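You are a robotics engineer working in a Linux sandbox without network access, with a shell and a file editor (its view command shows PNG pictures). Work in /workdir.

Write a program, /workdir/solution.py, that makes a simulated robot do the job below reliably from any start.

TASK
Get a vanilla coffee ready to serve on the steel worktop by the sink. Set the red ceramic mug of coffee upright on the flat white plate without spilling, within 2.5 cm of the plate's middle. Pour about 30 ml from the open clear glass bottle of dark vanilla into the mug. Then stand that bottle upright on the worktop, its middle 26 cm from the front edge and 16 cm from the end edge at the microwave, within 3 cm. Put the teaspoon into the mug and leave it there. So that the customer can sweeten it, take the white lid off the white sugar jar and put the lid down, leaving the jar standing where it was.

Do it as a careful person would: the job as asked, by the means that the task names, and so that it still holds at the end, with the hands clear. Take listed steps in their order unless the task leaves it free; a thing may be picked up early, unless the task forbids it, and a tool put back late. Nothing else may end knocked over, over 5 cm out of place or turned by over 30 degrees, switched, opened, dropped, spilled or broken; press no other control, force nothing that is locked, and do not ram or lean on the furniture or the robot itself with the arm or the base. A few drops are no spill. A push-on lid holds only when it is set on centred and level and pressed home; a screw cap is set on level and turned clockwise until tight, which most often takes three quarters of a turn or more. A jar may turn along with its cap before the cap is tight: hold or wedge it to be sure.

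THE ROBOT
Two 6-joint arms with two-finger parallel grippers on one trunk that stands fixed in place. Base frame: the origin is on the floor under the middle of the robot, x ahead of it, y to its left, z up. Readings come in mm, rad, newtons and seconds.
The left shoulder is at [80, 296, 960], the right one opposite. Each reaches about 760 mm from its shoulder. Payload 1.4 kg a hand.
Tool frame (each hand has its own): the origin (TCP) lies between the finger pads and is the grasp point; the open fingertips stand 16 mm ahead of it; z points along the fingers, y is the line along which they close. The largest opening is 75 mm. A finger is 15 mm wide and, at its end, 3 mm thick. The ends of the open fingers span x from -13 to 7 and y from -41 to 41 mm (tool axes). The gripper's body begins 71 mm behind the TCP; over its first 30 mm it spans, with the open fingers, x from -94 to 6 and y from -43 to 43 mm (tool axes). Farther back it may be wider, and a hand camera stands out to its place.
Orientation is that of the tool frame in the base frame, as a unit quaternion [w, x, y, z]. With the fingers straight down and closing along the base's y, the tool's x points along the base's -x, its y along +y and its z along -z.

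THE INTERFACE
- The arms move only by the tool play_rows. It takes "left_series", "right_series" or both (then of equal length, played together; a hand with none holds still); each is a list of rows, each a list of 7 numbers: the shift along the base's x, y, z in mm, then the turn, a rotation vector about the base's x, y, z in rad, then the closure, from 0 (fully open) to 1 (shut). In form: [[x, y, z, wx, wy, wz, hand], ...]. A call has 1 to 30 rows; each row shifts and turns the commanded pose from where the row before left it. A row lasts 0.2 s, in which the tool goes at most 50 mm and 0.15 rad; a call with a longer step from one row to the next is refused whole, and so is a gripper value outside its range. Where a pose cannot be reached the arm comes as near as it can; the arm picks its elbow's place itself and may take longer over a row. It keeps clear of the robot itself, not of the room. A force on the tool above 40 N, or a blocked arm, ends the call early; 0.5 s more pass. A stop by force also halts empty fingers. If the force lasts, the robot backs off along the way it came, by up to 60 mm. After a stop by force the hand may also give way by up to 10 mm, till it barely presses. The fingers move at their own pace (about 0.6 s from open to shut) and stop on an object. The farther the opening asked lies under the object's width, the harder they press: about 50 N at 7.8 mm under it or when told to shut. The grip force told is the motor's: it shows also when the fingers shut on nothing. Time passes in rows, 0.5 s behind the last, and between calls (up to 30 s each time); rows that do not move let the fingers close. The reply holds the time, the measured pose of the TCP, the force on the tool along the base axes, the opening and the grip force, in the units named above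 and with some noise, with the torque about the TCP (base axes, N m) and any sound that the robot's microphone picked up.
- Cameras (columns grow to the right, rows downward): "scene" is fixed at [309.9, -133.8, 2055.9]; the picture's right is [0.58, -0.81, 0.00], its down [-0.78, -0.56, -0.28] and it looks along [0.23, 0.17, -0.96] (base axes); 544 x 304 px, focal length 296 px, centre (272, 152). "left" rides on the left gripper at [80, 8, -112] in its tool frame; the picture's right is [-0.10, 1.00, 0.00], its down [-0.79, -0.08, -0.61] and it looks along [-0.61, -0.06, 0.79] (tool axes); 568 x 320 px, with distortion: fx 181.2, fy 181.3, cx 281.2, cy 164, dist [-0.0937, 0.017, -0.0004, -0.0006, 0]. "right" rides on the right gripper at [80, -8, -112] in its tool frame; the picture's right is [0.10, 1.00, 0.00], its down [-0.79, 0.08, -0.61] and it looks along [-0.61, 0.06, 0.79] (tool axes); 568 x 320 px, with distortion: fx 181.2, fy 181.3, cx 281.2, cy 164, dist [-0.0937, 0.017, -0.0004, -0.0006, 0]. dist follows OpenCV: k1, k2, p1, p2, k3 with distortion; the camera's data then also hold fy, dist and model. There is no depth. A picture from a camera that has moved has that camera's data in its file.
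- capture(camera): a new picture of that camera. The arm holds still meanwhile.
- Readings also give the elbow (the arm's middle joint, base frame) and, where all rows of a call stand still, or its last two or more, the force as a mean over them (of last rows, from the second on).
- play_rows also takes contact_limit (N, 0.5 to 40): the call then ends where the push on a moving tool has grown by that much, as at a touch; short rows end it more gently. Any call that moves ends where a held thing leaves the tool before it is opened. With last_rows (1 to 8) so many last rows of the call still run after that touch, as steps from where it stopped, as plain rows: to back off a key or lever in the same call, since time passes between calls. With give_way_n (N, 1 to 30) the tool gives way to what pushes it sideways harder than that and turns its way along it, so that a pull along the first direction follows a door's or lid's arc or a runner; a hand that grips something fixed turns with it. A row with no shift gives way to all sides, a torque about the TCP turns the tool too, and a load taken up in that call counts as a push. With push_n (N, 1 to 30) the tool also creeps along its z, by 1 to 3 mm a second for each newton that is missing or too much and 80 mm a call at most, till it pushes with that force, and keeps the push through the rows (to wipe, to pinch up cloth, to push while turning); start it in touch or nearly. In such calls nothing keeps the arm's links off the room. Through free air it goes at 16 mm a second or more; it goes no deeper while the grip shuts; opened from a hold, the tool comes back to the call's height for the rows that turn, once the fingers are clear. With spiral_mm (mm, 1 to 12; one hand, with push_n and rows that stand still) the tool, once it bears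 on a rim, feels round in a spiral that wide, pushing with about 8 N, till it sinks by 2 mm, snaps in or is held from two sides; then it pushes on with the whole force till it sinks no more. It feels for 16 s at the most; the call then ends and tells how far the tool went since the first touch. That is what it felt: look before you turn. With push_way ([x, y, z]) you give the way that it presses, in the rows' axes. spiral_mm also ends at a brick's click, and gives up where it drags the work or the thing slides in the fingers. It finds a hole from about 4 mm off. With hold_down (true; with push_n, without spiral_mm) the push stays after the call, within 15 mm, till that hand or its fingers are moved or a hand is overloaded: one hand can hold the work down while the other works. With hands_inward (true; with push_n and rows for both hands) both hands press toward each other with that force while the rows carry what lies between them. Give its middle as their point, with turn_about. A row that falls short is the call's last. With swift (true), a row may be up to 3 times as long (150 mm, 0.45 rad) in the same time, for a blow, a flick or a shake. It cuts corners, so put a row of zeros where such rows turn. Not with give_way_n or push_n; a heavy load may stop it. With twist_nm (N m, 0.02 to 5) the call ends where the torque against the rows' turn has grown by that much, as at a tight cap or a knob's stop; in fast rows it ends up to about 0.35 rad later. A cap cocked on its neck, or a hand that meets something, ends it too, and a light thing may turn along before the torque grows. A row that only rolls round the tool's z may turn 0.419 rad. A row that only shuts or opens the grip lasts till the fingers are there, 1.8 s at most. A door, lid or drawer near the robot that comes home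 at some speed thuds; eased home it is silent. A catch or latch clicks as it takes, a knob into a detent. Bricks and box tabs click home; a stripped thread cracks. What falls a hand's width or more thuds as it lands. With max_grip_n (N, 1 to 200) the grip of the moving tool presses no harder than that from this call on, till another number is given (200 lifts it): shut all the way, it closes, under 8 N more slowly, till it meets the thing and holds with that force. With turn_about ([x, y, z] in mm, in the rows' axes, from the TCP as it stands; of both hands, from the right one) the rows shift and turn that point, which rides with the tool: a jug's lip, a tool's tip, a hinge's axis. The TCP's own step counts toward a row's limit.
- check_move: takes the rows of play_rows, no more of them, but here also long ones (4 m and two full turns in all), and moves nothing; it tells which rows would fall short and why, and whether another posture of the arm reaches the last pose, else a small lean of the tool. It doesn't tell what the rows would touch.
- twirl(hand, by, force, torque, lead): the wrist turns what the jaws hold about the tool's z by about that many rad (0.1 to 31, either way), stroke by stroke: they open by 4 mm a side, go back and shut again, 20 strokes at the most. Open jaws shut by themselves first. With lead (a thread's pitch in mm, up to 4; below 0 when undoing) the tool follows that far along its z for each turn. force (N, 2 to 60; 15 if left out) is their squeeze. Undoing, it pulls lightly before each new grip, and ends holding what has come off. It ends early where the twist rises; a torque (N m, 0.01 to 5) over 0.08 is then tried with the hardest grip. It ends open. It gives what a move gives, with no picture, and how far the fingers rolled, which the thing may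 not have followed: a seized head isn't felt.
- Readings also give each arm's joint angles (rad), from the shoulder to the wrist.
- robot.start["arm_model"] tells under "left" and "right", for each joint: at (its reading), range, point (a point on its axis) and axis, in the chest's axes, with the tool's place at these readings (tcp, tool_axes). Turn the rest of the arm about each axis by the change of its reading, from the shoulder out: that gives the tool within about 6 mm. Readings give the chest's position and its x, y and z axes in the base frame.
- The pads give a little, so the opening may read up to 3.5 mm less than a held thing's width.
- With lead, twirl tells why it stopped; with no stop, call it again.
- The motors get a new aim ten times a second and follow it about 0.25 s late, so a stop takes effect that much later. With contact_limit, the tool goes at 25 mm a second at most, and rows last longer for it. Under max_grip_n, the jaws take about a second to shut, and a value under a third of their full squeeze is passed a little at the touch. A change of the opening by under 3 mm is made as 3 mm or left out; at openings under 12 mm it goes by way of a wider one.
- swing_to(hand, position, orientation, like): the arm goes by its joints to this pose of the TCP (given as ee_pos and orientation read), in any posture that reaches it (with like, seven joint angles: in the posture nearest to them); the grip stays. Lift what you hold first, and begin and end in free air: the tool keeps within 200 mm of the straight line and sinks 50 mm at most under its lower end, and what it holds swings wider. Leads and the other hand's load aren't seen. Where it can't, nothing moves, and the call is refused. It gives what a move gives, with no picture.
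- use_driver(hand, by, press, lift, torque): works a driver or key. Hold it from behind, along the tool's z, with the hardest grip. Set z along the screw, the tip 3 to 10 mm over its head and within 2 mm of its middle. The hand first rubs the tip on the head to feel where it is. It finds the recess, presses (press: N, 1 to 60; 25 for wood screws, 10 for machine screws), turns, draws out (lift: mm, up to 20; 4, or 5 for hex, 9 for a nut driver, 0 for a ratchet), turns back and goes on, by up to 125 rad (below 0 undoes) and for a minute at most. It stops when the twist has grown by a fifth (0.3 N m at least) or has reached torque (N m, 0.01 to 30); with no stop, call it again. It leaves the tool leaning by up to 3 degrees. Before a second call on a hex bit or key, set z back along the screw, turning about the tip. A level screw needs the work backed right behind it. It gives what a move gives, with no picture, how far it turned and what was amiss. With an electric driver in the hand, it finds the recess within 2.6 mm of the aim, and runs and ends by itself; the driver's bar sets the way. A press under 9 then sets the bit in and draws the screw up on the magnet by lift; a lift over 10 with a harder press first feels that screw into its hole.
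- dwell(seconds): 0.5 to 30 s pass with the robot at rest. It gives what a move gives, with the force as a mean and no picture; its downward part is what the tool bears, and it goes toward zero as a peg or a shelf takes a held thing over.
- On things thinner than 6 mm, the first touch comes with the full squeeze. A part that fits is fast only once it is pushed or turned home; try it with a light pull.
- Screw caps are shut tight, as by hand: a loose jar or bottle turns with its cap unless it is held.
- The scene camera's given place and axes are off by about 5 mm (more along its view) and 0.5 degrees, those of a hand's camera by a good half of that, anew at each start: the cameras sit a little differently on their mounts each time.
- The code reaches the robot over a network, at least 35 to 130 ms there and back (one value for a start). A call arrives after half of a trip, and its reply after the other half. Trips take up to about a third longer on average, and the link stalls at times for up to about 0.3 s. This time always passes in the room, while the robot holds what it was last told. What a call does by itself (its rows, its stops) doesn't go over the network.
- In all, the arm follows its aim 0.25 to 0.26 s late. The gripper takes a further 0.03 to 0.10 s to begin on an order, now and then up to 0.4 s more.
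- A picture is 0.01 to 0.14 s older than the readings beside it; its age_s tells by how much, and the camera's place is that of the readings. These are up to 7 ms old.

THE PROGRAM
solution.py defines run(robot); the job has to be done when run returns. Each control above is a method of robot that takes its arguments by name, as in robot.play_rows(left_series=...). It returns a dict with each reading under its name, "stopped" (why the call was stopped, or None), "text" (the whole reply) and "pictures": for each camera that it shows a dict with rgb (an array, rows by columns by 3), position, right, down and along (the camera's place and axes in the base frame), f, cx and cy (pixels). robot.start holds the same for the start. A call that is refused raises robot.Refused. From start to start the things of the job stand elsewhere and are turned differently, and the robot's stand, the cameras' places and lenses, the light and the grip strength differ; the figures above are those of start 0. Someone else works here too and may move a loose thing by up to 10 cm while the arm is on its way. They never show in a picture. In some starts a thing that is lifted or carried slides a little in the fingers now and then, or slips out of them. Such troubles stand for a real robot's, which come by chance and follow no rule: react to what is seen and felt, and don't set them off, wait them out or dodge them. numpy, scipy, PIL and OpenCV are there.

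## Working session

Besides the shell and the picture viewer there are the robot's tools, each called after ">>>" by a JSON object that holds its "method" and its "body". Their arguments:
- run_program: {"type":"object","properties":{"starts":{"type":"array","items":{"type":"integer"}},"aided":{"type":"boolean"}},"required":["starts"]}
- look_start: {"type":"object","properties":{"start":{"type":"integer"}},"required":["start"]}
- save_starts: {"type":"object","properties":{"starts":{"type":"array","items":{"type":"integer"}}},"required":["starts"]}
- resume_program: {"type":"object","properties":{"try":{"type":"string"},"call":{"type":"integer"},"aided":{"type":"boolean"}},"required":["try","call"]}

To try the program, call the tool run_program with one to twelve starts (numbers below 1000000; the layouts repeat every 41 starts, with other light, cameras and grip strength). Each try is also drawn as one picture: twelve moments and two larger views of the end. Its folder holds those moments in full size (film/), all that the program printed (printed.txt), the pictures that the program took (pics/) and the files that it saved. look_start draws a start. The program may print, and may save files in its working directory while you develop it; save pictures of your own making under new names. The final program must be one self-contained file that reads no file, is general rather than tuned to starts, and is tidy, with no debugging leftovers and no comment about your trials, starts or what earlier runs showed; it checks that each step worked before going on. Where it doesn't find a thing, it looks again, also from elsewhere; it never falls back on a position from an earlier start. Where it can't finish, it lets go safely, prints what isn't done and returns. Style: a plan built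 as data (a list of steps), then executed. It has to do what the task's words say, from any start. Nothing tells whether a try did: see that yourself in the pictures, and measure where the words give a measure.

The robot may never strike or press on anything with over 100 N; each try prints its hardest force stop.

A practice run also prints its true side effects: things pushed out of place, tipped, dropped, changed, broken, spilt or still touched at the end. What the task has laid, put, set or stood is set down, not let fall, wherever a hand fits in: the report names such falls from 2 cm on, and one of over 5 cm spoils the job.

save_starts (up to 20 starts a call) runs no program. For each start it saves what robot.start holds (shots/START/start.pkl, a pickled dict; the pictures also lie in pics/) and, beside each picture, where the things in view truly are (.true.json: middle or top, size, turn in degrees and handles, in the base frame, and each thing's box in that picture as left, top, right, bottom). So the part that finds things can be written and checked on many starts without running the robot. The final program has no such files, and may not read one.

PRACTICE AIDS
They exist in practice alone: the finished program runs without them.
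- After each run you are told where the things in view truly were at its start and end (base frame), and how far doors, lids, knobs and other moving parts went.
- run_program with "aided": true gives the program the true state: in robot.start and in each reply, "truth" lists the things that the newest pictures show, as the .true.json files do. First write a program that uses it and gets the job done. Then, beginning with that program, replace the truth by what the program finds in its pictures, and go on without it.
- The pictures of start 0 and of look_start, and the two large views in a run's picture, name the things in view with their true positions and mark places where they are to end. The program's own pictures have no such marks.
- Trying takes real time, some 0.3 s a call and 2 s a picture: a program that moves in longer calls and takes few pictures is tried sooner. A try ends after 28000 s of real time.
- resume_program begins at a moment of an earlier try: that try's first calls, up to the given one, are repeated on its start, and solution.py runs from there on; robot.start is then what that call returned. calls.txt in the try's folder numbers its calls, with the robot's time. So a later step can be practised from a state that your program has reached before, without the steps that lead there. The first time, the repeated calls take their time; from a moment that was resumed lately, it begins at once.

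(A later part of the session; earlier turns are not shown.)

```bash
cd /workdir; cat src/c_see.py
```

```text
# ---------------------------------------------------------------- pictures

TOP = 910.0     # the worktop's height


class Camera:
    """A camera and its errors: its turn and shift on the mount, then its arm's joint offsets."""

    def __init__(self, name, arm=None):
        self.name, self.arm = name, arm
        self.spread = np.array([0.2] * 3 + [2] * 3 + [0.6, 0.7, 0.9, 2, 2.5, 3] if arm else
                               [0.4] * 3 + [4, 4, 8])
        self.errors = np.zeros(len(self.spread))

    def correct(self, change):
        self.errors = self.errors + change
        if self.arm:
            self.arm.offsets = self.errors[6:]

    def locate(self, told):
        """The true pose for a told one, and how each error turns it and shifts it."""
        frames = []
        if self.arm:
            read = solve_joints(self.name, told @ inv(self.arm.mount))[0]
            frames = joint_frames(self.name, read + self.arm.misreading(read))
            told = frames[-1] @ self.arm.mount
        pose = told @ shift(*self.errors[3:6]) @ twist(self.errors[:3])
        axes = [frame[:3, axis] for frame, axis in zip(frames, JOINT_AXES)]
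        swings = [np.radians(np.cross(axis, origin(pose) - origin(frame)))
                  for axis, frame in zip(axes, frames)]
        return (pose, np.column_stack([pose[:3, :3], np.zeros((3, 3))] + axes),
                np.column_stack([np.zeros((3, 3)), pose[:3, :3]] + swings))


class View:
    """One picture with its camera's pose, its edges and its colours."""

    def __init__(self, camera, picture, screens):
        self.camera, self.told = camera, camera_pose(picture)
        self.focal = np.array([picture["f"], picture.get("fy", picture["f"])])
        self.centre = np.array([picture["cx"], picture["cy"]])
        self.lens = np.array(picture.get("dist", np.zeros(5)), float)
        self.rgb = picture["rgb"].astype(np.float32)
        self.height, self.width = self.rgb.shape[:2]
        self.locate()
        self.rays = self.pixel_rays(4)
        self.screened = self.range_map(screens)
        self.edges, self.colours = edge_map(self.rgb), colour_maps(self.rgb)
        self.segments = self.lines()
        self.shadows = {}       # thing: its range map

    def locate(self):
        self.pose, self.turns, self.shifts = self.camera.locate(self.told)

    def pixel_rays(self, step):
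        rows, across = np.mgrid[:self.height:step, :self.width:step] + (step - 1) / 2
        matrix = np.column_stack([np.vstack([np.diag(self.focal), (0, 0)]), (*self.centre, 1)])
        flat = cv2.undistortPointsIter(columns(across, rows).reshape(-1, 1, 2), matrix, self.lens,
                                       None, None, (cv2.TERM_CRITERIA_COUNT, 30, 0))
        rays = columns(*flat.reshape(*rows.shape, 2).transpose(2, 0, 1), 1)
        return rays / norm(rays, axis=-1, keepdims=True)

    def range_map(self, balls):
        """For every fourth pixel, how far it is to the nearest of the balls."""
        balls = placed(inv(self.pose), balls)
        balls = balls[norm(balls[:, :3], axis=1) > balls[:, 3] + 10]
        along = self.rays @ balls[:, :3].T
        hit = (along > 0) & ((balls[:, :3] ** 2).sum(1) - along ** 2 < (balls[:, 3] + 3) ** 2)
        ranges = np.where(hit, along, 1e4).min(-1, initial=1e4).astype(np.float32)
        return cv2.erode(cv2.morphologyEx(ranges, cv2.MORPH_OPEN, np.ones((5, 5))), np.ones((2, 2)))

    def project(self, points):
        """The pixel columns and rows of points that are given in the camera's frame."""
        depth = np.maximum(points[..., 2], 1)
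        x, y = np.clip(points[..., 0] / depth, -4, 4), np.clip(points[..., 1] / depth, -4, 4)
        k1, k2, p1, p2, k3 = self.lens
        square = x * x + y * y
        gain = 1 + square * (k1 + square * (k2 + square * k3)) + 2 * (p1 * y + p2 * x)
        return (self.focal[0] * (x * gain + p2 * square) + self.centre[0],
                self.focal[1] * (y * gain + p1 * square) + self.centre[1])

    def shows(self, points, across, rows, ranges):
        inside = (across > 2) & (across < self.width - 3) & (rows > 2) & (rows < self.height - 3)
        screen = ranges[np.clip(rows / 4, 0, ranges.shape[0] - 1).astype(int),
                        np.clip(across / 4, 0, ranges.shape[1] - 1).astype(int)]
        return inside & (points[..., 2] > 20) & (screen ** 2 > np.einsum("...i,...i", points, points))

    def lines(self):
        """The straight edges: their planes' normals, their middles' rays, their lengths in px."""
        focal = 1.1 * self.focal[0]
        half = np.array([self.width, self.height]) * (0.67 if self.lens.any() else 0.55)
        rows, across = np.mgrid[-half[1]:half[1], -half[0]:half[0]]
        grey = sampled(cv2.GaussianBlur(self.rgb.mean(2), (0, 0), 0.5),
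                       *self.project(columns(across, rows, focal)))
        light = np.log(grey + 25)
        detail = np.tanh(4 * (light - cv2.GaussianBlur(light, (0, 0), 6)))
        found = cv2.createLineSegmentDetector().detect((128 + 126 * detail).astype(np.uint8))[0]
        ends = (np.zeros((0, 2, 2)) if found is None else found.reshape(-1, 2, 2)) - half
        lengths = norm(ends[:, 0] - ends[:, 1], axis=1)
        rays = columns(ends[..., 0], ends[..., 1], focal)
        middles = rays.mean(1) / norm(rays.mean(1), axis=1, keepdims=True)
        normals = np.cross(rays[:, 0], rays[:, 1])
        keep = (lengths > 12) & self.shows(5000 * middles, *self.project(5000 * middles), self.screened)
        return normals[keep] / norm(normals[keep], axis=1, keepdims=True), middles[keep], lengths[keep]

    def squareness(self, slack):
        """The turn by which the straight edges miss the base's axes, and how firmly they tell it."""
        normals, middles, lengths = self.segments
        normals = normals @ self.pose[:3, :3].T
        sines = np.sqrt(np.maximum(1 - (middles @ self.pose[:3, :3].T) ** 2, 0.05))
        line, axis = np.arange(len(normals)), np.abs(normals / sines).argmin(1)
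        miss = np.degrees(normals / sines)[line, axis]
        slope = np.cross(normals, np.eye(3)[axis]) / sines[line, axis, None]
        weight = (np.minimum(lengths, 120) / 19 / (1 + (miss / np.hypot(slack, 15 / lengths)) ** 2)) ** 2
        doubt = inv(slope.T @ (slope * weight[:, None]) + 1e-6 * np.eye(3))
        return doubt @ slope.T @ (weight * miss), inv(doubt + 0.25 ** 2 * np.eye(3))


def sampled(image, across, rows):
    """The image's values at a two-dimensional array of places."""
    return cv2.remap(image, across.astype(np.float32), rows.astype(np.float32),
                     cv2.INTER_LINEAR, borderMode=cv2.BORDER_REPLICATE)


def edge_map(rgb):
    """Per pixel, the edge's strength times (cos, sin) of twice its normal's angle."""
    light = np.log(cv2.GaussianBlur(rgb, (0, 0), 0.6) + 20)
    dx, dy = (cv2.Scharr(light, cv2.CV_32F, *order) / 32 for order in ((1, 0), (0, 1)))
    doubled = np.dstack([(dx * dx - dy * dy).mean(2), (2 * dx * dy).mean(2)])
    strength = np.sqrt(norm(doubled, axis=2, keepdims=True)) + 1e-6
    sharp = doubled / (strength * (strength + 0.035))
    return 0.6 * sharp + 0.6 * cv2.GaussianBlur(sharp, (0, 0), 1.8)


def colour_maps(rgb):
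    """Per pixel, how well (0 to 1) it fits each colour's name."""
    smooth = cv2.GaussianBlur(rgb, (0, 0), 0.7) + 8
    level = smooth.mean(2)
    plain = (level > 50) & (level < 235)
    cast = np.median((smooth / level[..., None])[plain], axis=0) if plain.any() else np.ones(3)
    red, green, blue = np.log(smooth / cast.astype(np.float32)).transpose(2, 0, 1)
    light = np.log(level) - cv2.blur(np.log(level), (61, 61))
    speck = np.maximum(*(cv2.morphologyEx(np.log(level), kind, np.ones((13, 13)))
                         for kind in (cv2.MORPH_TOPHAT, cv2.MORPH_BLACKHAT)))

    def rising(value, low, high):
        return np.clip((value - low) / (high - low), 0, 1)

    tinted = rising(np.maximum(np.abs(red - green), np.abs(green - blue)), 0.12, 0.3)
    return {"red": rising(red - np.maximum(green, blue), 0.3, 0.7),
            "green": rising(green - np.maximum(red, blue), 0.15, 0.45),
            "beige": rising(green - blue, 0.04, 0.16) * (1 - rising(np.abs(red - green), 0.15, 0.3)),
            "white": rising(light, -0.3, 0.5) * (1 - tinted),
            "dark": rising(-light, 0.1, 0.8),
            "speck": cv2.GaussianBlur(rising(speck, 0.06, 0.25), (0, 0), 0.8)}


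# ---------------------------------------------------------------- the things' shapes

@dataclass(frozen=True)
class Round:
    """A thing that is round about its z, with its foot at z = 0."""
    profile: tuple          # (height, radius) from the foot up
    rims: tuple             # (height, radius) of circles that show from above
    bands: tuple            # (height, radius) of circles that show on the near side
    colour: str
    coloured: tuple         # between these heights
    weight: float = 0.0     # N

    @property
    def height(self):
        return self.profile[-1][0]

    @property
    def radius(self):
        return max(radius for _, radius in self.profile)

    def radius_at(self, height):
        return np.interp(height, *zip(*self.profile))

    def posts(self):
        """Upright cylinders that enclose it, as (x, y, top, radius)."""
        tops = (0.75 * self.height, self.height) if self.profile[-1][1] < 0.5 * self.radius else (self.height,)
        return columns(0, 0, tops, (self.radius, 0.7 * self.radius)[:len(tops)])

    def balls(self):
        """Balls that fill it."""
        size = min(self.radius, self.height / 2, 16)
        balls = []
        for height in np.linspace(size, self.height - size, int(np.ceil(self.height / size / 1.5))):
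            radius = self.radius_at(height + size / 2)
            for ring in np.arange(max(radius - size, 0), -1e-6, -2.5 * size):
                angles = np.linspace(0, 360, int(ring / 3.5) + 1, endpoint=False)
                balls.append(columns(ring * cos(angles), ring * sin(angles), height, min(size, radius)))
        return np.vstack(balls)

    def outline(self, eye, fine):
        """Points and tangents of the edges seen from the eye, and which of them face it."""
        toward, away, up = bearing(eye[:, :1], eye[:, 1:2]), norm(eye[:, :2], axis=1)[:, None], eye[:, 2:]
        parts = []
        count = int(self.height / 14 * fine) if self.height > 25 else 0
        heights = (np.arange(count) + 0.5) / max(count, 1) * self.height
        radii = self.radius_at(heights)
        slopes = (self.radius_at(heights + 2) - self.radius_at(heights - 2)) / 4
        graze = (radii + slopes * (up - heights)) / np.maximum(away, 1)
        for sign in (-1, 1):
            angle = toward + sign * np.degrees(np.arccos(np.clip(graze, -1, 1)))
            x, y = cos(angle), sin(angle)
            parts.append((columns(radii * x, radii * y, heights), columns(slopes * x, slopes * y, 1),
                          np.abs(graze) < 0.95))
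        for height, radius in self.rims + self.bands:
            count = int(np.clip(radius / 2.5, 8, 28) * fine)
            rim = (height, radius) in self.rims
            angle = np.linspace(-180, 180, count, endpoint=False) if rim else np.linspace(-70, 70, count // 2)
            x, y = cos(toward + angle), sin(toward + angle)
            facing = (away * cos(angle) > 1.3 * radius) | (rim & (up > height))
            parts.append((columns(radius * x, radius * y, height), columns(-y, x, 0), facing))
        return [np.concatenate(part, 1) for part in zip(*parts)]

    def patches(self, eye):
        """Points on its coloured surface, and points just beside it."""
        toward = bearing(eye[:, :1], eye[:, 1:2])
        if self.height < 25:
            heights, angles = combos([self.height], np.arange(0, 360, 45))
            on, off = 0.8 * self.radius, self.radius + 10
            beside = angles
        else:
            heights, angles = combos(np.linspace(*self.coloured, 3), [-40, -15, 15, 40])
            on, off = self.radius_at(heights), self.radius_at(heights) + 10
            beside = 90 * np.sign(angles)
        return (columns(on * cos(toward + angles), on * sin(toward + angles), heights),
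                columns(off * cos(toward + beside), off * sin(toward + beside), heights))


class Spoon:
    """The teaspoon: its bowl's middle is over the origin and its handle runs along -x."""
    # Along, half width and height of its edge, from the bowl's tip to the handle's end.
    edge = np.array([(22, 0, 10), (19, 7, 10), (10, 12.5, 9.5), (-3, 14.7, 9), (-16, 12.5, 9.5),
                     (-26, 5, 11.5), (-35, 2.7, 13), (-50, 3, 10.5), (-70, 3.3, 7), (-90, 4.2, 4),
                     (-112, 5.5, 2), (-118, 2, 2)], float)
    height, radius, colour, weight = 14, 15, "speck", 0.2

    def at(self, along):
        return np.array([np.interp(-along, -self.edge[:, 0], column) for column in self.edge.T]).T

    def posts(self):
        return np.array([(x, 0, 13, 8 if x < -20 else 15) for x in range(6, -118, -20)], float)

    def balls(self):
        along, width, height = self.at(np.array([12, 0, -12, *range(-28, -119, -11)])).T
        return columns(along, 0, np.maximum(height - 2, width * 0.8), np.maximum(width * 0.8, 4))

    def outline(self, eye, fine):
        along = np.concatenate([np.linspace(21, -23, 6 * fine), np.linspace(-34, -114, 7 * fine)])
        sides = np.array([(1, 1, 1), (1, -1, 1)])[:, None]
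        points = (self.at(along) * sides).reshape(-1, 3)
        tangents = ((self.at(along + 1) - self.at(along - 1)) * sides).reshape(-1, 3)
        return points, tangents / norm(tangents, axis=1)[:, None], np.ones((len(eye), len(points)))

    def patches(self, eye):
        on = [(16, 0), (7, 10), (7, -10), (-10, 10), (-10, -10), (-3, 0),
              (-35, 0), (-55, 0), (-75, 0), (-90, 0), (-102, 0), (-113, 0)]
        off = [(40, 0), (55, 0), (-138, 0), (-153, 0), (22, 30), (22, -30), (-20, 28), (-20, -28),
               (-60, 22), (-60, -22), (-105, 20), (-105, -20)]
        return (columns(along, across, self.at(along)[:, 2])
                for along, across in map(np.transpose, (on, off)))


JAR_BODY = ((0, 31), (5, 31.5), (42, 31.5), (57, 24.3), (85, 22.4), (118, 28.2))
SPOON_BOWL = Round(((0, 14), (7, 14)), (), (), "speck", (0, 7))
SHAPES = {
    "mug": Round(((0, 35), (6, 36), (95, 39.5)), ((95, 38),), ((1, 35),), "red", (15, 80), 4.8),
    "soap": Round(((0, 33), (123, 33), (141, 20), (153, 12), (190, 10)), (), ((0, 33),), "green", (8, 125)),
    "plate": Round(((0, 70), (20, 100)), ((19.5, 100),), (), "white", (0, 20)),
    "jar": Round(JAR_BODY + ((119.5, 33), (145, 33)), ((144.5, 32.5),), ((0, 31), (119.5, 33)),
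                 None, (90, 140), 2.2),
    "bowl": Round(((0, 36), (8, 36), (33, 62.5), (50, 69.5), (66, 75.5)), ((66, 75.5),), ((0, 36),),
                  None, (35, 62)),
    "bottle": Round(((0, 23.5), (4, 24.5), (90, 24.5), (110, 22), (128, 15), (140, 11.5), (154, 11.5)),
                    ((154, 11),), ((1, 23.5), (18.5, 24.5), (70, 24.5)), "beige", (25, 64), 2.1),
    "spoon": Spoon(),
    "cap": Round(((0, 14.5), (16, 14.5)), ((16, 14.5),), ((0, 14.5),), "dark", (0, 16)),
    "open jar": Round(JAR_BODY + ((135, 28.5),), ((135, 28),), ((0, 31),), None, (0, 0), 2.0),
    "lid": Round(((0, 33), (25.5, 33)), ((25, 32.5),), ((0, 33),), "white", (5, 22), 0.2),
}
MUG_RIM, MUG_FLOOR, PLATE_FLOOR, LID_SEAT = 95.0, 7.0, 9.0, 119.5      # heights
HANDLE_POSTS = np.array([(50, 0, 88, 11), (66, 0, 88, 11)], float)      # in the mug's frame
HANDLE_BALLS = np.array([(50, 0, 80, 9), (66, 0, 72, 9), (70, 0, 55, 9), (62, 0, 36, 9), (47, 0, 26, 9)], float)


def eye_in(local):
    """Where the camera is in a thing's frame, given that frame's poses in the camera's."""
    return -np.einsum("nij,ni->nj", local[:, :3, :3], origin(local))


def colour_fit(view, shape, poses, ranges):
    """How much better the shape's colour fits on it than beside it (up to 1), at each pose."""
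    if not shape.colour:
        return np.zeros(len(poses))
    local = inv(view.pose) @ poses
    on, off = (placed(local, patch) for patch in shape.patches(eye_in(local)))
    colour, pixels = view.colours[shape.colour], view.project(on)
    contrast = sampled(colour, *pixels) - sampled(colour, *view.project(off))
    return (contrast * view.shows(on, *pixels, ranges)).mean(1)


def edge_fit(view, shape, poses, ranges, fine=1):
    """The share of the shape's outline that lies on edges, and the share that would show."""
    local = inv(view.pose) @ poses
    points, tangents, facing = shape.outline(eye_in(local), fine)
    ahead, points = placed(local, points + tangents), placed(local, points)
    across, rows = view.project(points)
    dx, dy = np.subtract(view.project(ahead), (across, rows))
    edge = sampled(view.edges, across, rows)
    fit = (edge[..., 0] * (dy * dy - dx * dx) - edge[..., 1] * 2 * dx * dy) / (dx * dx + dy * dy + 1e-9)
    weight = facing * view.shows(points, across, rows, ranges) / np.maximum(facing.sum(1), 1)[:, None]
    return (weight * fit).sum(1), weight.sum(1)


def best_fit(score, spread, rounds=6, count=120):
    """The parameters that score best, sought by narrowing a cloud of trials around zero."""
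    random = np.random.default_rng(0)
    middle, cloud = np.zeros(len(spread)), np.diag(np.square(spread, dtype=float))
    for _ in range(rounds):
        trials = random.multivariate_normal(middle, cloud, count)
        best = trials[np.argsort(-score(trials))[:count // 8]]
        cloud = 0.8 * (best - middle).T @ (best - middle) / len(best) + 0.03 * cloud
        middle = best.mean(0)
    return middle


def worktop_edge(views, axis, places, span):
    """Where the plain worktop begins, going inward through the places along x or y (axis 0, 1)."""
    along, inward = np.meshgrid(np.linspace(*span, 80), places, indexing="ij")
    grid = columns(inward, along, TOP) if axis == 0 else columns(along, inward, TOP)
    votes = np.zeros(len(places))
    for view in views:
        points = placed(inv(view.pose), grid)
        pixels = view.project(points)
        light = np.log(sampled(view.rgb, *pixels).mean(2) + 15)
        step = np.tanh(ndimage.gaussian_filter1d(light, 1.5, axis=1, order=1) / 0.03)
        shown = view.shows(points, *pixels, view.screened)
        line = (step * shown).sum(0) / (shown.sum(0) + 15)
        beyond = np.roll(ndimage.maximum_filter1d(np.abs(line), 25), -20)
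        votes += ndimage.gaussian_filter1d(np.maximum(np.maximum(line, -0.6 * line) - beyond, 0), 2)
    return places[votes.argmax()]


def bottle_wall(view, pose):
    """The fine pattern on the bottle's wall toward -x, in rows of 1 mm from 20 mm under its foot."""
    angle, height = np.meshgrid(np.arange(124, 237, 2), np.arange(-20, 86))
    points = placed(inv(view.pose) @ pose, columns(24.5 * cos(angle), 24.5 * sin(angle), height))
    light = np.log(sampled(view.rgb, *view.project(points)).mean(2) + 20)
    return light - cv2.GaussianBlur(light, (0, 0), 5)


def slide_between(before, after):
    """By how many mm the label and the liquid lie lower in one such pattern than in another."""
    fits = cv2.matchTemplate(after, before[50:96, 10:-10], cv2.TM_CCOEFF_NORMED).max(1)
    slides = 50 - np.arange(len(fits))
    return slides[np.argmax(fits - np.abs(slides) / 500)]


def mug_bore(depth):
    """The mug's inner radius at a depth under its rim."""
    return 35.7 - 0.035 * depth


def coffee_depths(view, mug):
    """How far under the rim the dark coffee meets the pale far wall, all along it; NaN if hidden."""
    eye = origin(inv(mug) @ view.pose)
    depth, angle = np.meshgrid(np.arange(12, 75, 0.1), bearing(*-eye[:2]) + np.linspace(-60, 60, 61))
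    wall = columns(mug_bore(depth) * cos(angle), mug_bore(depth) * sin(angle), MUG_RIM - depth)
    at_rim = wall + (eye - wall) * (depth / (eye[2] - wall[..., 2]))[..., None]
    points = placed(inv(view.pose) @ mug, wall)
    pixels = view.project(points)
    shown = (norm(at_rim[..., :2], axis=-1) < mug_bore(0) - 2) & view.shows(points, *pixels, view.screened)
    light = ndimage.gaussian_filter(sampled(view.rgb, *pixels).mean(2), (0.7, 3))
    mean = ndimage.uniform_filter1d(light, 40)
    above, below = np.roll(mean, 40, 1), np.roll(mean, -25, 1)
    edge = (light < 0.68 * above) & (below < 0.55 * above) & ndimage.minimum_filter1d(shown, 60) & (depth > 20)
    return np.where(edge.any(1), depth[0, edge.argmax(1)], np.nan)


def coffee_gain(before, after):
    """How many ml lie between two readings of the coffee's depths."""
    both = ~np.isnan(before + after)
    if both.sum() < 8:
        raise Trouble("the coffee's level does not show")
    return np.median((np.pi * mug_bore((before + after) / 2) ** 2 * (before - after))[both]) / 1000
```

```bash
cd /workdir; cat src/d_world.py
```

```text
# ---------------------------------------------------------------- what stands where

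# The things in the order in which they are sought, with the least score that counts as seen.
LEAST = {"plate": 0.4, "mug": 0.35, "soap": 0.22, "jar": 0.22, "open jar": 0.2, "bowl": 0.22,
         "bottle": 0.17, "lid": 0.38, "spoon": 0.45, "cap": 0.25}
LANDMARKS = ("plate", "mug", "soap", "jar", "bottle")
MOVED = 16.0        # a thing that shows farther than this from its place has been moved


@dataclass(eq=False)
class Thing:
    """A thing for as long as it stays in one place."""
    name: str
    pose: np.ndarray
    seen: bool = False      # whether pictures bear this place out

    @property
    def shape(self):
        return SHAPES[self.name]

    @property
    def middle(self):
        return origin(self.pose @ shift(z=self.shape.height / 2))

    @property
    def upright(self):
        return self.pose[2, 2] > 0.9

    def balls(self):
        return placed(self.pose, self.shape.balls())


class World:
    """Keeps the cameras' errors and the things' places in agreement with the pictures."""

    def __init__(self, robot, arms):
        self.robot, self.arms = robot, arms
        self.cameras = {name: Camera(name, arms.get(name)) for name in ("scene", *arms)}
        self.views = []         # the latest pictures
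        self.things = {}        # by name; what a hand holds is not among them
        self.corner = None      # where the worktop's front edge meets its end edge
        self.kept_free = NO_BALLS       # room in which nothing is to be put aside
        self.bare_rods = 0      # what rods() tells of the mug without the spoon

    def take(self, camera):
        picture = self.robot.capture(camera=camera)["pictures"][camera]
        return View(self.cameras[camera], picture, np.vstack([arm.balls() for arm in self.arms.values()]))

    def put(self, name, pose, seen=False):
        self.things[name] = Thing(name, pose, seen)

    def other(self, arm):
        return next(other for other in self.arms.values() if other is not arm)

    def on_worktop(self, x, y, margin):
        """Whether places lie this far inside the flat part between the microwave and the sink."""
        depth, length = x - self.corner[0], self.corner[1] - y
        return ((depth > margin) & (depth < 570 - margin) & (length > margin) &
                ((length < 760 - margin) | (depth < 80 - margin)))

    def find_corner(self):
        front = worktop_edge(self.views, 0, np.arange(200, 700, 2.0), (-400, 200))
        end = worktop_edge(self.views, 1, np.arange(820, 0, -2.0), (front + 10, front + 400))
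        self.corner = np.array([front, end])

    def find_all(self, names):
        """Seeks the things all over the worktop, and corrects the cameras by what they show."""
        if "spoon" in self.things:
            self.recheck(self.things["spoon"])
        before, sightings, names = self.things, [], names - ({"spoon"} if self.spoon_is_in() else set())
        self.things = {name: thing for name, thing in before.items() if name not in names}
        self.adjust([], (4, 3, 2, 1.5, 1, 0.7, 0.5, 0.4))
        self.find_corner()
        for name in (name for name in LEAST if name in names):
            pose, score = self.search(name, self.corner + (0, -850), self.corner + (610, 0))
            if name in before and name != "spoon":
                pose[:3, :3] = before[name].pose[:3, :3]
            self.put(name, pose, score > LEAST[name])
            thing = self.things[name]
            if thing.seen and name in LANDMARKS:
                steps = [(view, self.sight(thing, view)) for view in self.views]
                sightings += [(thing, view, placed(inv(view.pose), thing.middle[None] + step)[0])
                              for view, step in steps if step is not None]
                self.adjust(sightings, (0.5, 0.4, 0.4))
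        self.find_corner()
        self.find_handle()

    def adjust(self, sightings, slacks):
        """Corrects the cameras and the things' places together, by robust least squares."""
        cameras = list(self.cameras.values())
        ends = np.cumsum([0] + [len(camera.errors) for camera in cameras])
        slots = {camera: slice(*ends[index:index + 2]) for index, camera in enumerate(cameras)}
        things = list(dict.fromkeys(thing for thing, _, _ in sightings))
        spread = np.concatenate([camera.spread for camera in cameras] + [np.full(2 * len(things), 15.0)])
        for slack in slacks:
            errors = np.concatenate([camera.errors for camera in cameras] + [np.zeros(2 * len(things))])
            terms = []
            for view in self.views:
                slope = np.zeros((3, len(spread)))
                slope[:, slots[view.camera]] = view.turns
                terms.append((slope, *view.squareness(slack)))
            for thing, view, sighting in sightings:
                ray = view.pose[:3, :3] @ sighting
                slope = np.zeros((3, len(spread)))
                slope[:, slots[view.camera]] = view.shifts + np.radians(np.cross(view.turns.T, ray).T)
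                slope[:2, ends[-1] + 2 * things.index(thing):][:, :2] = -np.eye(2)
                miss, firm = origin(view.pose) + ray - thing.middle, firmness(view, thing, ray)
                terms.append((slope, miss, firm / (1 + miss @ firm @ miss / 9)))
            change = -np.linalg.solve(
                np.diag(spread ** -2) + sum(slope.T @ firm @ slope for slope, _, firm in terms),
                errors / spread ** 2 + sum(slope.T @ firm @ miss for slope, miss, firm in terms))
            for camera in cameras:
                camera.correct(change[slots[camera]])
            for thing, step in zip(things, change[ends[-1]:].reshape(-1, 2)):
                thing.pose = shift(*step) @ thing.pose
            for view in self.views:
                view.locate()

    def ranges(self, view, name):
        """The view's range map of the arms and of all things but the named one."""
        others = [thing for thing in self.things.values() if thing.name != name]
        for thing in others:
            if thing not in view.shadows:
                view.shadows[thing] = view.range_map(thing.balls())
        shadows = np.min([view.screened + 1e4] + [view.shadows[thing] for thing in others], axis=0)
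        if SHAPES[name].radius < 20:        # a small thing is lost next to a large one's outline
            shadows = cv2.erode(shadows, np.ones((3, 3))) - 60
        return np.minimum(view.screened, shadows)

    def shown(self, thing, view):
        """The share of the thing that the view would show."""
        return edge_fit(view, thing.shape, thing.pose[None], self.ranges(view, thing.name))[1][0]

    def scorer(self, name, views, fine=1):
        """A function that tells how well the views bear out the thing at each of some poses."""
        shape, ranges = SHAPES[name], [self.ranges(view, name) for view in views]

        def score(poses):
            fit, shown = np.sum([edge_fit(view, shape, poses, screen, fine)
                                 for view, screen in zip(views, ranges)], axis=0)
            colour = sum(colour_fit(view, shape, poses, screen) for view, screen in zip(views, ranges))
            share = 0.67 if name == "spoon" else 0.33
            inside = self.on_worktop(poses[:, 0, 3], poses[:, 1, 3], -5) | (name != "spoon")
            return inside * 1.5 * ((1 - share) * fit + share * colour) / (0.7 * shown + 0.1 + 0.3 * len(views))
        return score

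    def search(self, name, low, high):
        """The best pose for a thing between two corners of the worktop, and its score."""
        shape, score = SHAPES[name], self.scorer(name, self.views)
        x, y = combos(*(np.arange(start, end, 6.0) for start, end in zip(low, high)))
        poses, free = shift(x, y, TOP), self.on_worktop(x, y, -5)
        for other in self.things.values():
            distance = apart(poses, other.pose)
            if (name, other.name) == ("mug", "plate"):
                poses[distance < 80, 2, 3] += PLATE_FLOOR
            elif other.name not in (name, "spoon") and other.pose[2, 3] < TOP + 2:
                free &= distance > 0.8 * (shape.radius + other.shape.radius)
        poses = poses[free]
        if shape.colour:
            probe = SPOON_BOWL if name == "spoon" else shape
            colour = sum(colour_fit(view, probe, poses, self.ranges(view, name)) for view in self.views)
            poses = poses[np.argsort(-colour)[:120 if name == "spoon" else 2000]]
        if name == "spoon":
            poses = (poses[:, None] @ turn(2, np.arange(0, 360, 6))).reshape(-1, 4, 4)
        scores = np.concatenate([score(part) for part in np.array_split(poses, len(poses) // 2000 + 1)])
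        found = []
        for _ in range(4):
            pose = poses[scores.argmax()]
            scores[apart(poses, pose) < 20] = -1
            found.append(self.polish(name, self.views, pose))
        return max(found, key=lambda pair: pair[1])

    def polish(self, name, views, pose):
        """The best pose close to the given one, and its score."""
        score = self.scorer(name, views, 2)

        def moved(trials):
            return shift(*trials.T[:2]) @ pose @ turn(2, trials.T[2] * (name == "spoon"))
        pose = moved(best_fit(lambda trials: score(moved(trials)), [4] * 3, 4, 64))
        return pose, score(pose[None])[0]

    def sight(self, thing, view):
        """The step from the thing's place to where this one view puts it; None if it does not show."""
        if self.shown(thing, view) < 0.55:
            return None
        return step_to_fit(view, thing.shape, thing.pose, self.ranges(view, thing.name), 0)

    def regauge(self, arm):
        """Corrects the arm's grasp by where its own camera shows the foot of the held thing."""
        view, pose = self.take(arm.side), arm.held_pose
        ranges = view.range_map(arm_balls(arm.side, arm.joints, arm.opening))
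        step = step_to_fit(view, SHAPES[arm.held], pose, ranges, 0.7)
        if step is not None:
            arm.grasp = arm.grasp.moved(shift(*-step @ pose[:3, :3]))

    def held_wall(self, arm):
        """The pattern that the held bottle shows to the hand's own camera."""
        return bottle_wall(self.take(arm.side), arm.held_pose @ turn(2, heading(arm.grasp.tool)))

    def close_up(self, thing, view):
        """The thing's pose as the hand with this camera will meet it."""
        step = self.sight(thing, view)
        if step is None:
            if not thing.seen:
                raise Trouble(f"the {thing.name} does not show from close by")
            return thing.pose
        firm = firmness(view, thing, thing.middle - origin(view.pose))
        return shift(*np.linalg.solve(firm + np.eye(3) / 9, firm @ step)) @ thing.pose

    def beside_mug(self, view):
        """The view's range map with the mug's body blotted out."""
        return np.where(view.range_map(self.things["mug"].balls()) < 1e4, 0, view.screened)

    def find_handle(self):
        """Turns the mug to where red stands out from its body."""
        mug, angles = self.things["mug"], np.arange(0, 360, 5)
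        votes = 0.15 * cos(angles)
        for view in self.views:
            points = placed(inv(view.pose) @ mug.pose @ turn(2, angles), HANDLE_BALLS[:, :3])
            pixels = view.project(points)
            votes += (sampled(view.colours["red"], *pixels) * view.shows(points, *pixels, self.beside_mug(view))).mean(1)
        votes = ndimage.gaussian_filter1d(votes, 1, mode="wrap")
        mug.pose = mug.pose @ turn(2, angles[votes.argmax()])

    def identify(self, name, names):
        """Which of the names the latest pictures give a thing; it is kept under that one."""
        pose = self.things.pop(name).pose
        name = max(names, key=lambda name: self.polish(name, self.views, pose)[1])
        self.put(name, pose, True)
        return name

    def spoon_is_in(self):
        return "spoon" in self.things and self.things["spoon"].seen and not self.things["spoon"].upright

    def rods(self):
        """How well (0 to 1) the resting cameras show each thin rod that leans out over the mug's rim."""
        way, out, lean = combos(np.arange(0, 360, 3), (28, 32, 36, 40), (18, 25, 32))
        mug = shift(*origin(self.things["mug"].pose))
        rods, votes = mug @ turn(2, way) @ shift(out, 0, MUG_RIM) @ turn(1, lean), 0
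        for view in self.views[:3]:
            points = placed(inv(view.pose) @ rods, columns(0, 0, np.arange(12, 37, 4)))
            aside = np.cross(points, points[:, -1:] - points[:, :1])
            aside *= 10 / norm(aside, axis=-1, keepdims=True)
            one, on, other = (np.log(sampled(view.rgb, *view.project(points + sign * aside)).mean(2) + 20)
                              for sign in (-1, 0, 1))
            ridge = np.maximum(np.minimum(one, other) - on, 0.5 * (on - np.maximum(one, other)))
            red = sampled(view.colours["red"], *view.project(points))
            shown = view.shows(points, *view.project(points), self.beside_mug(view))
            votes += (np.clip(ridge / 0.3, 0, 1) * shown * (1 - red)).mean(1) / 3
        return votes

    def recheck(self, thing):
        """Follows a thing by the latest pictures; tells whether it is no longer where it was."""
        if not thing.upright:
            thing.seen = thing.seen or (self.rods() - self.bare_rods).max() > 0.2
            return False
        name, place = thing.name, origin(thing.pose)[:2]
        views = [view for view in self.views if self.shown(thing, view) > 0.5]
        if not views:
            return False
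        pose, score = self.polish(name, views, thing.pose)
        if score < 1.5 * LEAST[name]:
            elsewhere, better = self.search(name, place - 125, place + 125)
            if better > max(1.3 * score, LEAST[name]):
                pose, score = elsewhere, better
                if name != "spoon":
                    pose[:3, :3] = thing.pose[:3, :3]
        was_seen, thing.seen = thing.seen, score > LEAST[name]
        moved = thing.seen and apart(pose, thing.pose) > MOVED
        if moved or thing.seen and not was_seen:
            self.put(name, pose, True)
        return moved

    def look(self, first="scene", enough=None):
        """Tells whether anything was moved; it stops at a picture that plainly shows the thing named."""
        self.views = []
        for camera in sorted(self.cameras, key=lambda camera: camera != first):
            self.views.append(self.take(camera))
            if enough and self.plainly_there(self.things[enough], self.views[-1]):
                return False
        moved = [self.recheck(thing) for thing in list(self.things.values())]
        if "mug" in self.things:
            self.find_handle()
        return any(moved)

    def plainly_there(self, thing, view):
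        if self.shown(thing, view) < 0.5:
            return False
        pose, score = self.polish(thing.name, [view], thing.pose)
        return score > 1.5 * LEAST[thing.name] and apart(pose, thing.pose) < MOVED

    def latest(self, camera):
        return next(view for view in self.views if view.camera.name == camera)


def step_to_fit(view, shape, pose, ranges, lean):
    """The step of a shape's foot that fits it to the view, if any does; it may also lean a little."""
    def score(trials):
        x, y, z, forward, sideways = trials.T
        poses = shift(x, y, z) @ pose @ turn(0, lean * forward) @ turn(1, lean * sideways)
        fit, shown = edge_fit(view, shape, poses, ranges, 2)
        return (fit / np.maximum(shown, 0.6) + 0.3 * colour_fit(view, shape, poses, ranges)
                - 0.004 * ((trials / 5) ** 2).sum(1))
    best = best_fit(score, [5] * 5, *((8, 200) if lean else (6, 120)))
    return best[:3] if score(best[None])[0] > 0.3 else None


def firmness(view, thing, ray):
    """How firmly a sighting along this ray fixes a thing: well across the ray, less along it."""
    distance = norm(ray)
    pixel = distance / view.focal[0]
    across = np.hypot(0.5 * pixel, 0.7)
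    along = np.hypot(0.5 * pixel / thing.shape.radius, 0.015) * distance
    lengthwise = np.outer(ray, ray) / distance ** 2
    return (np.eye(3) - lengthwise) / across ** 2 + lengthwise / along ** 2
```

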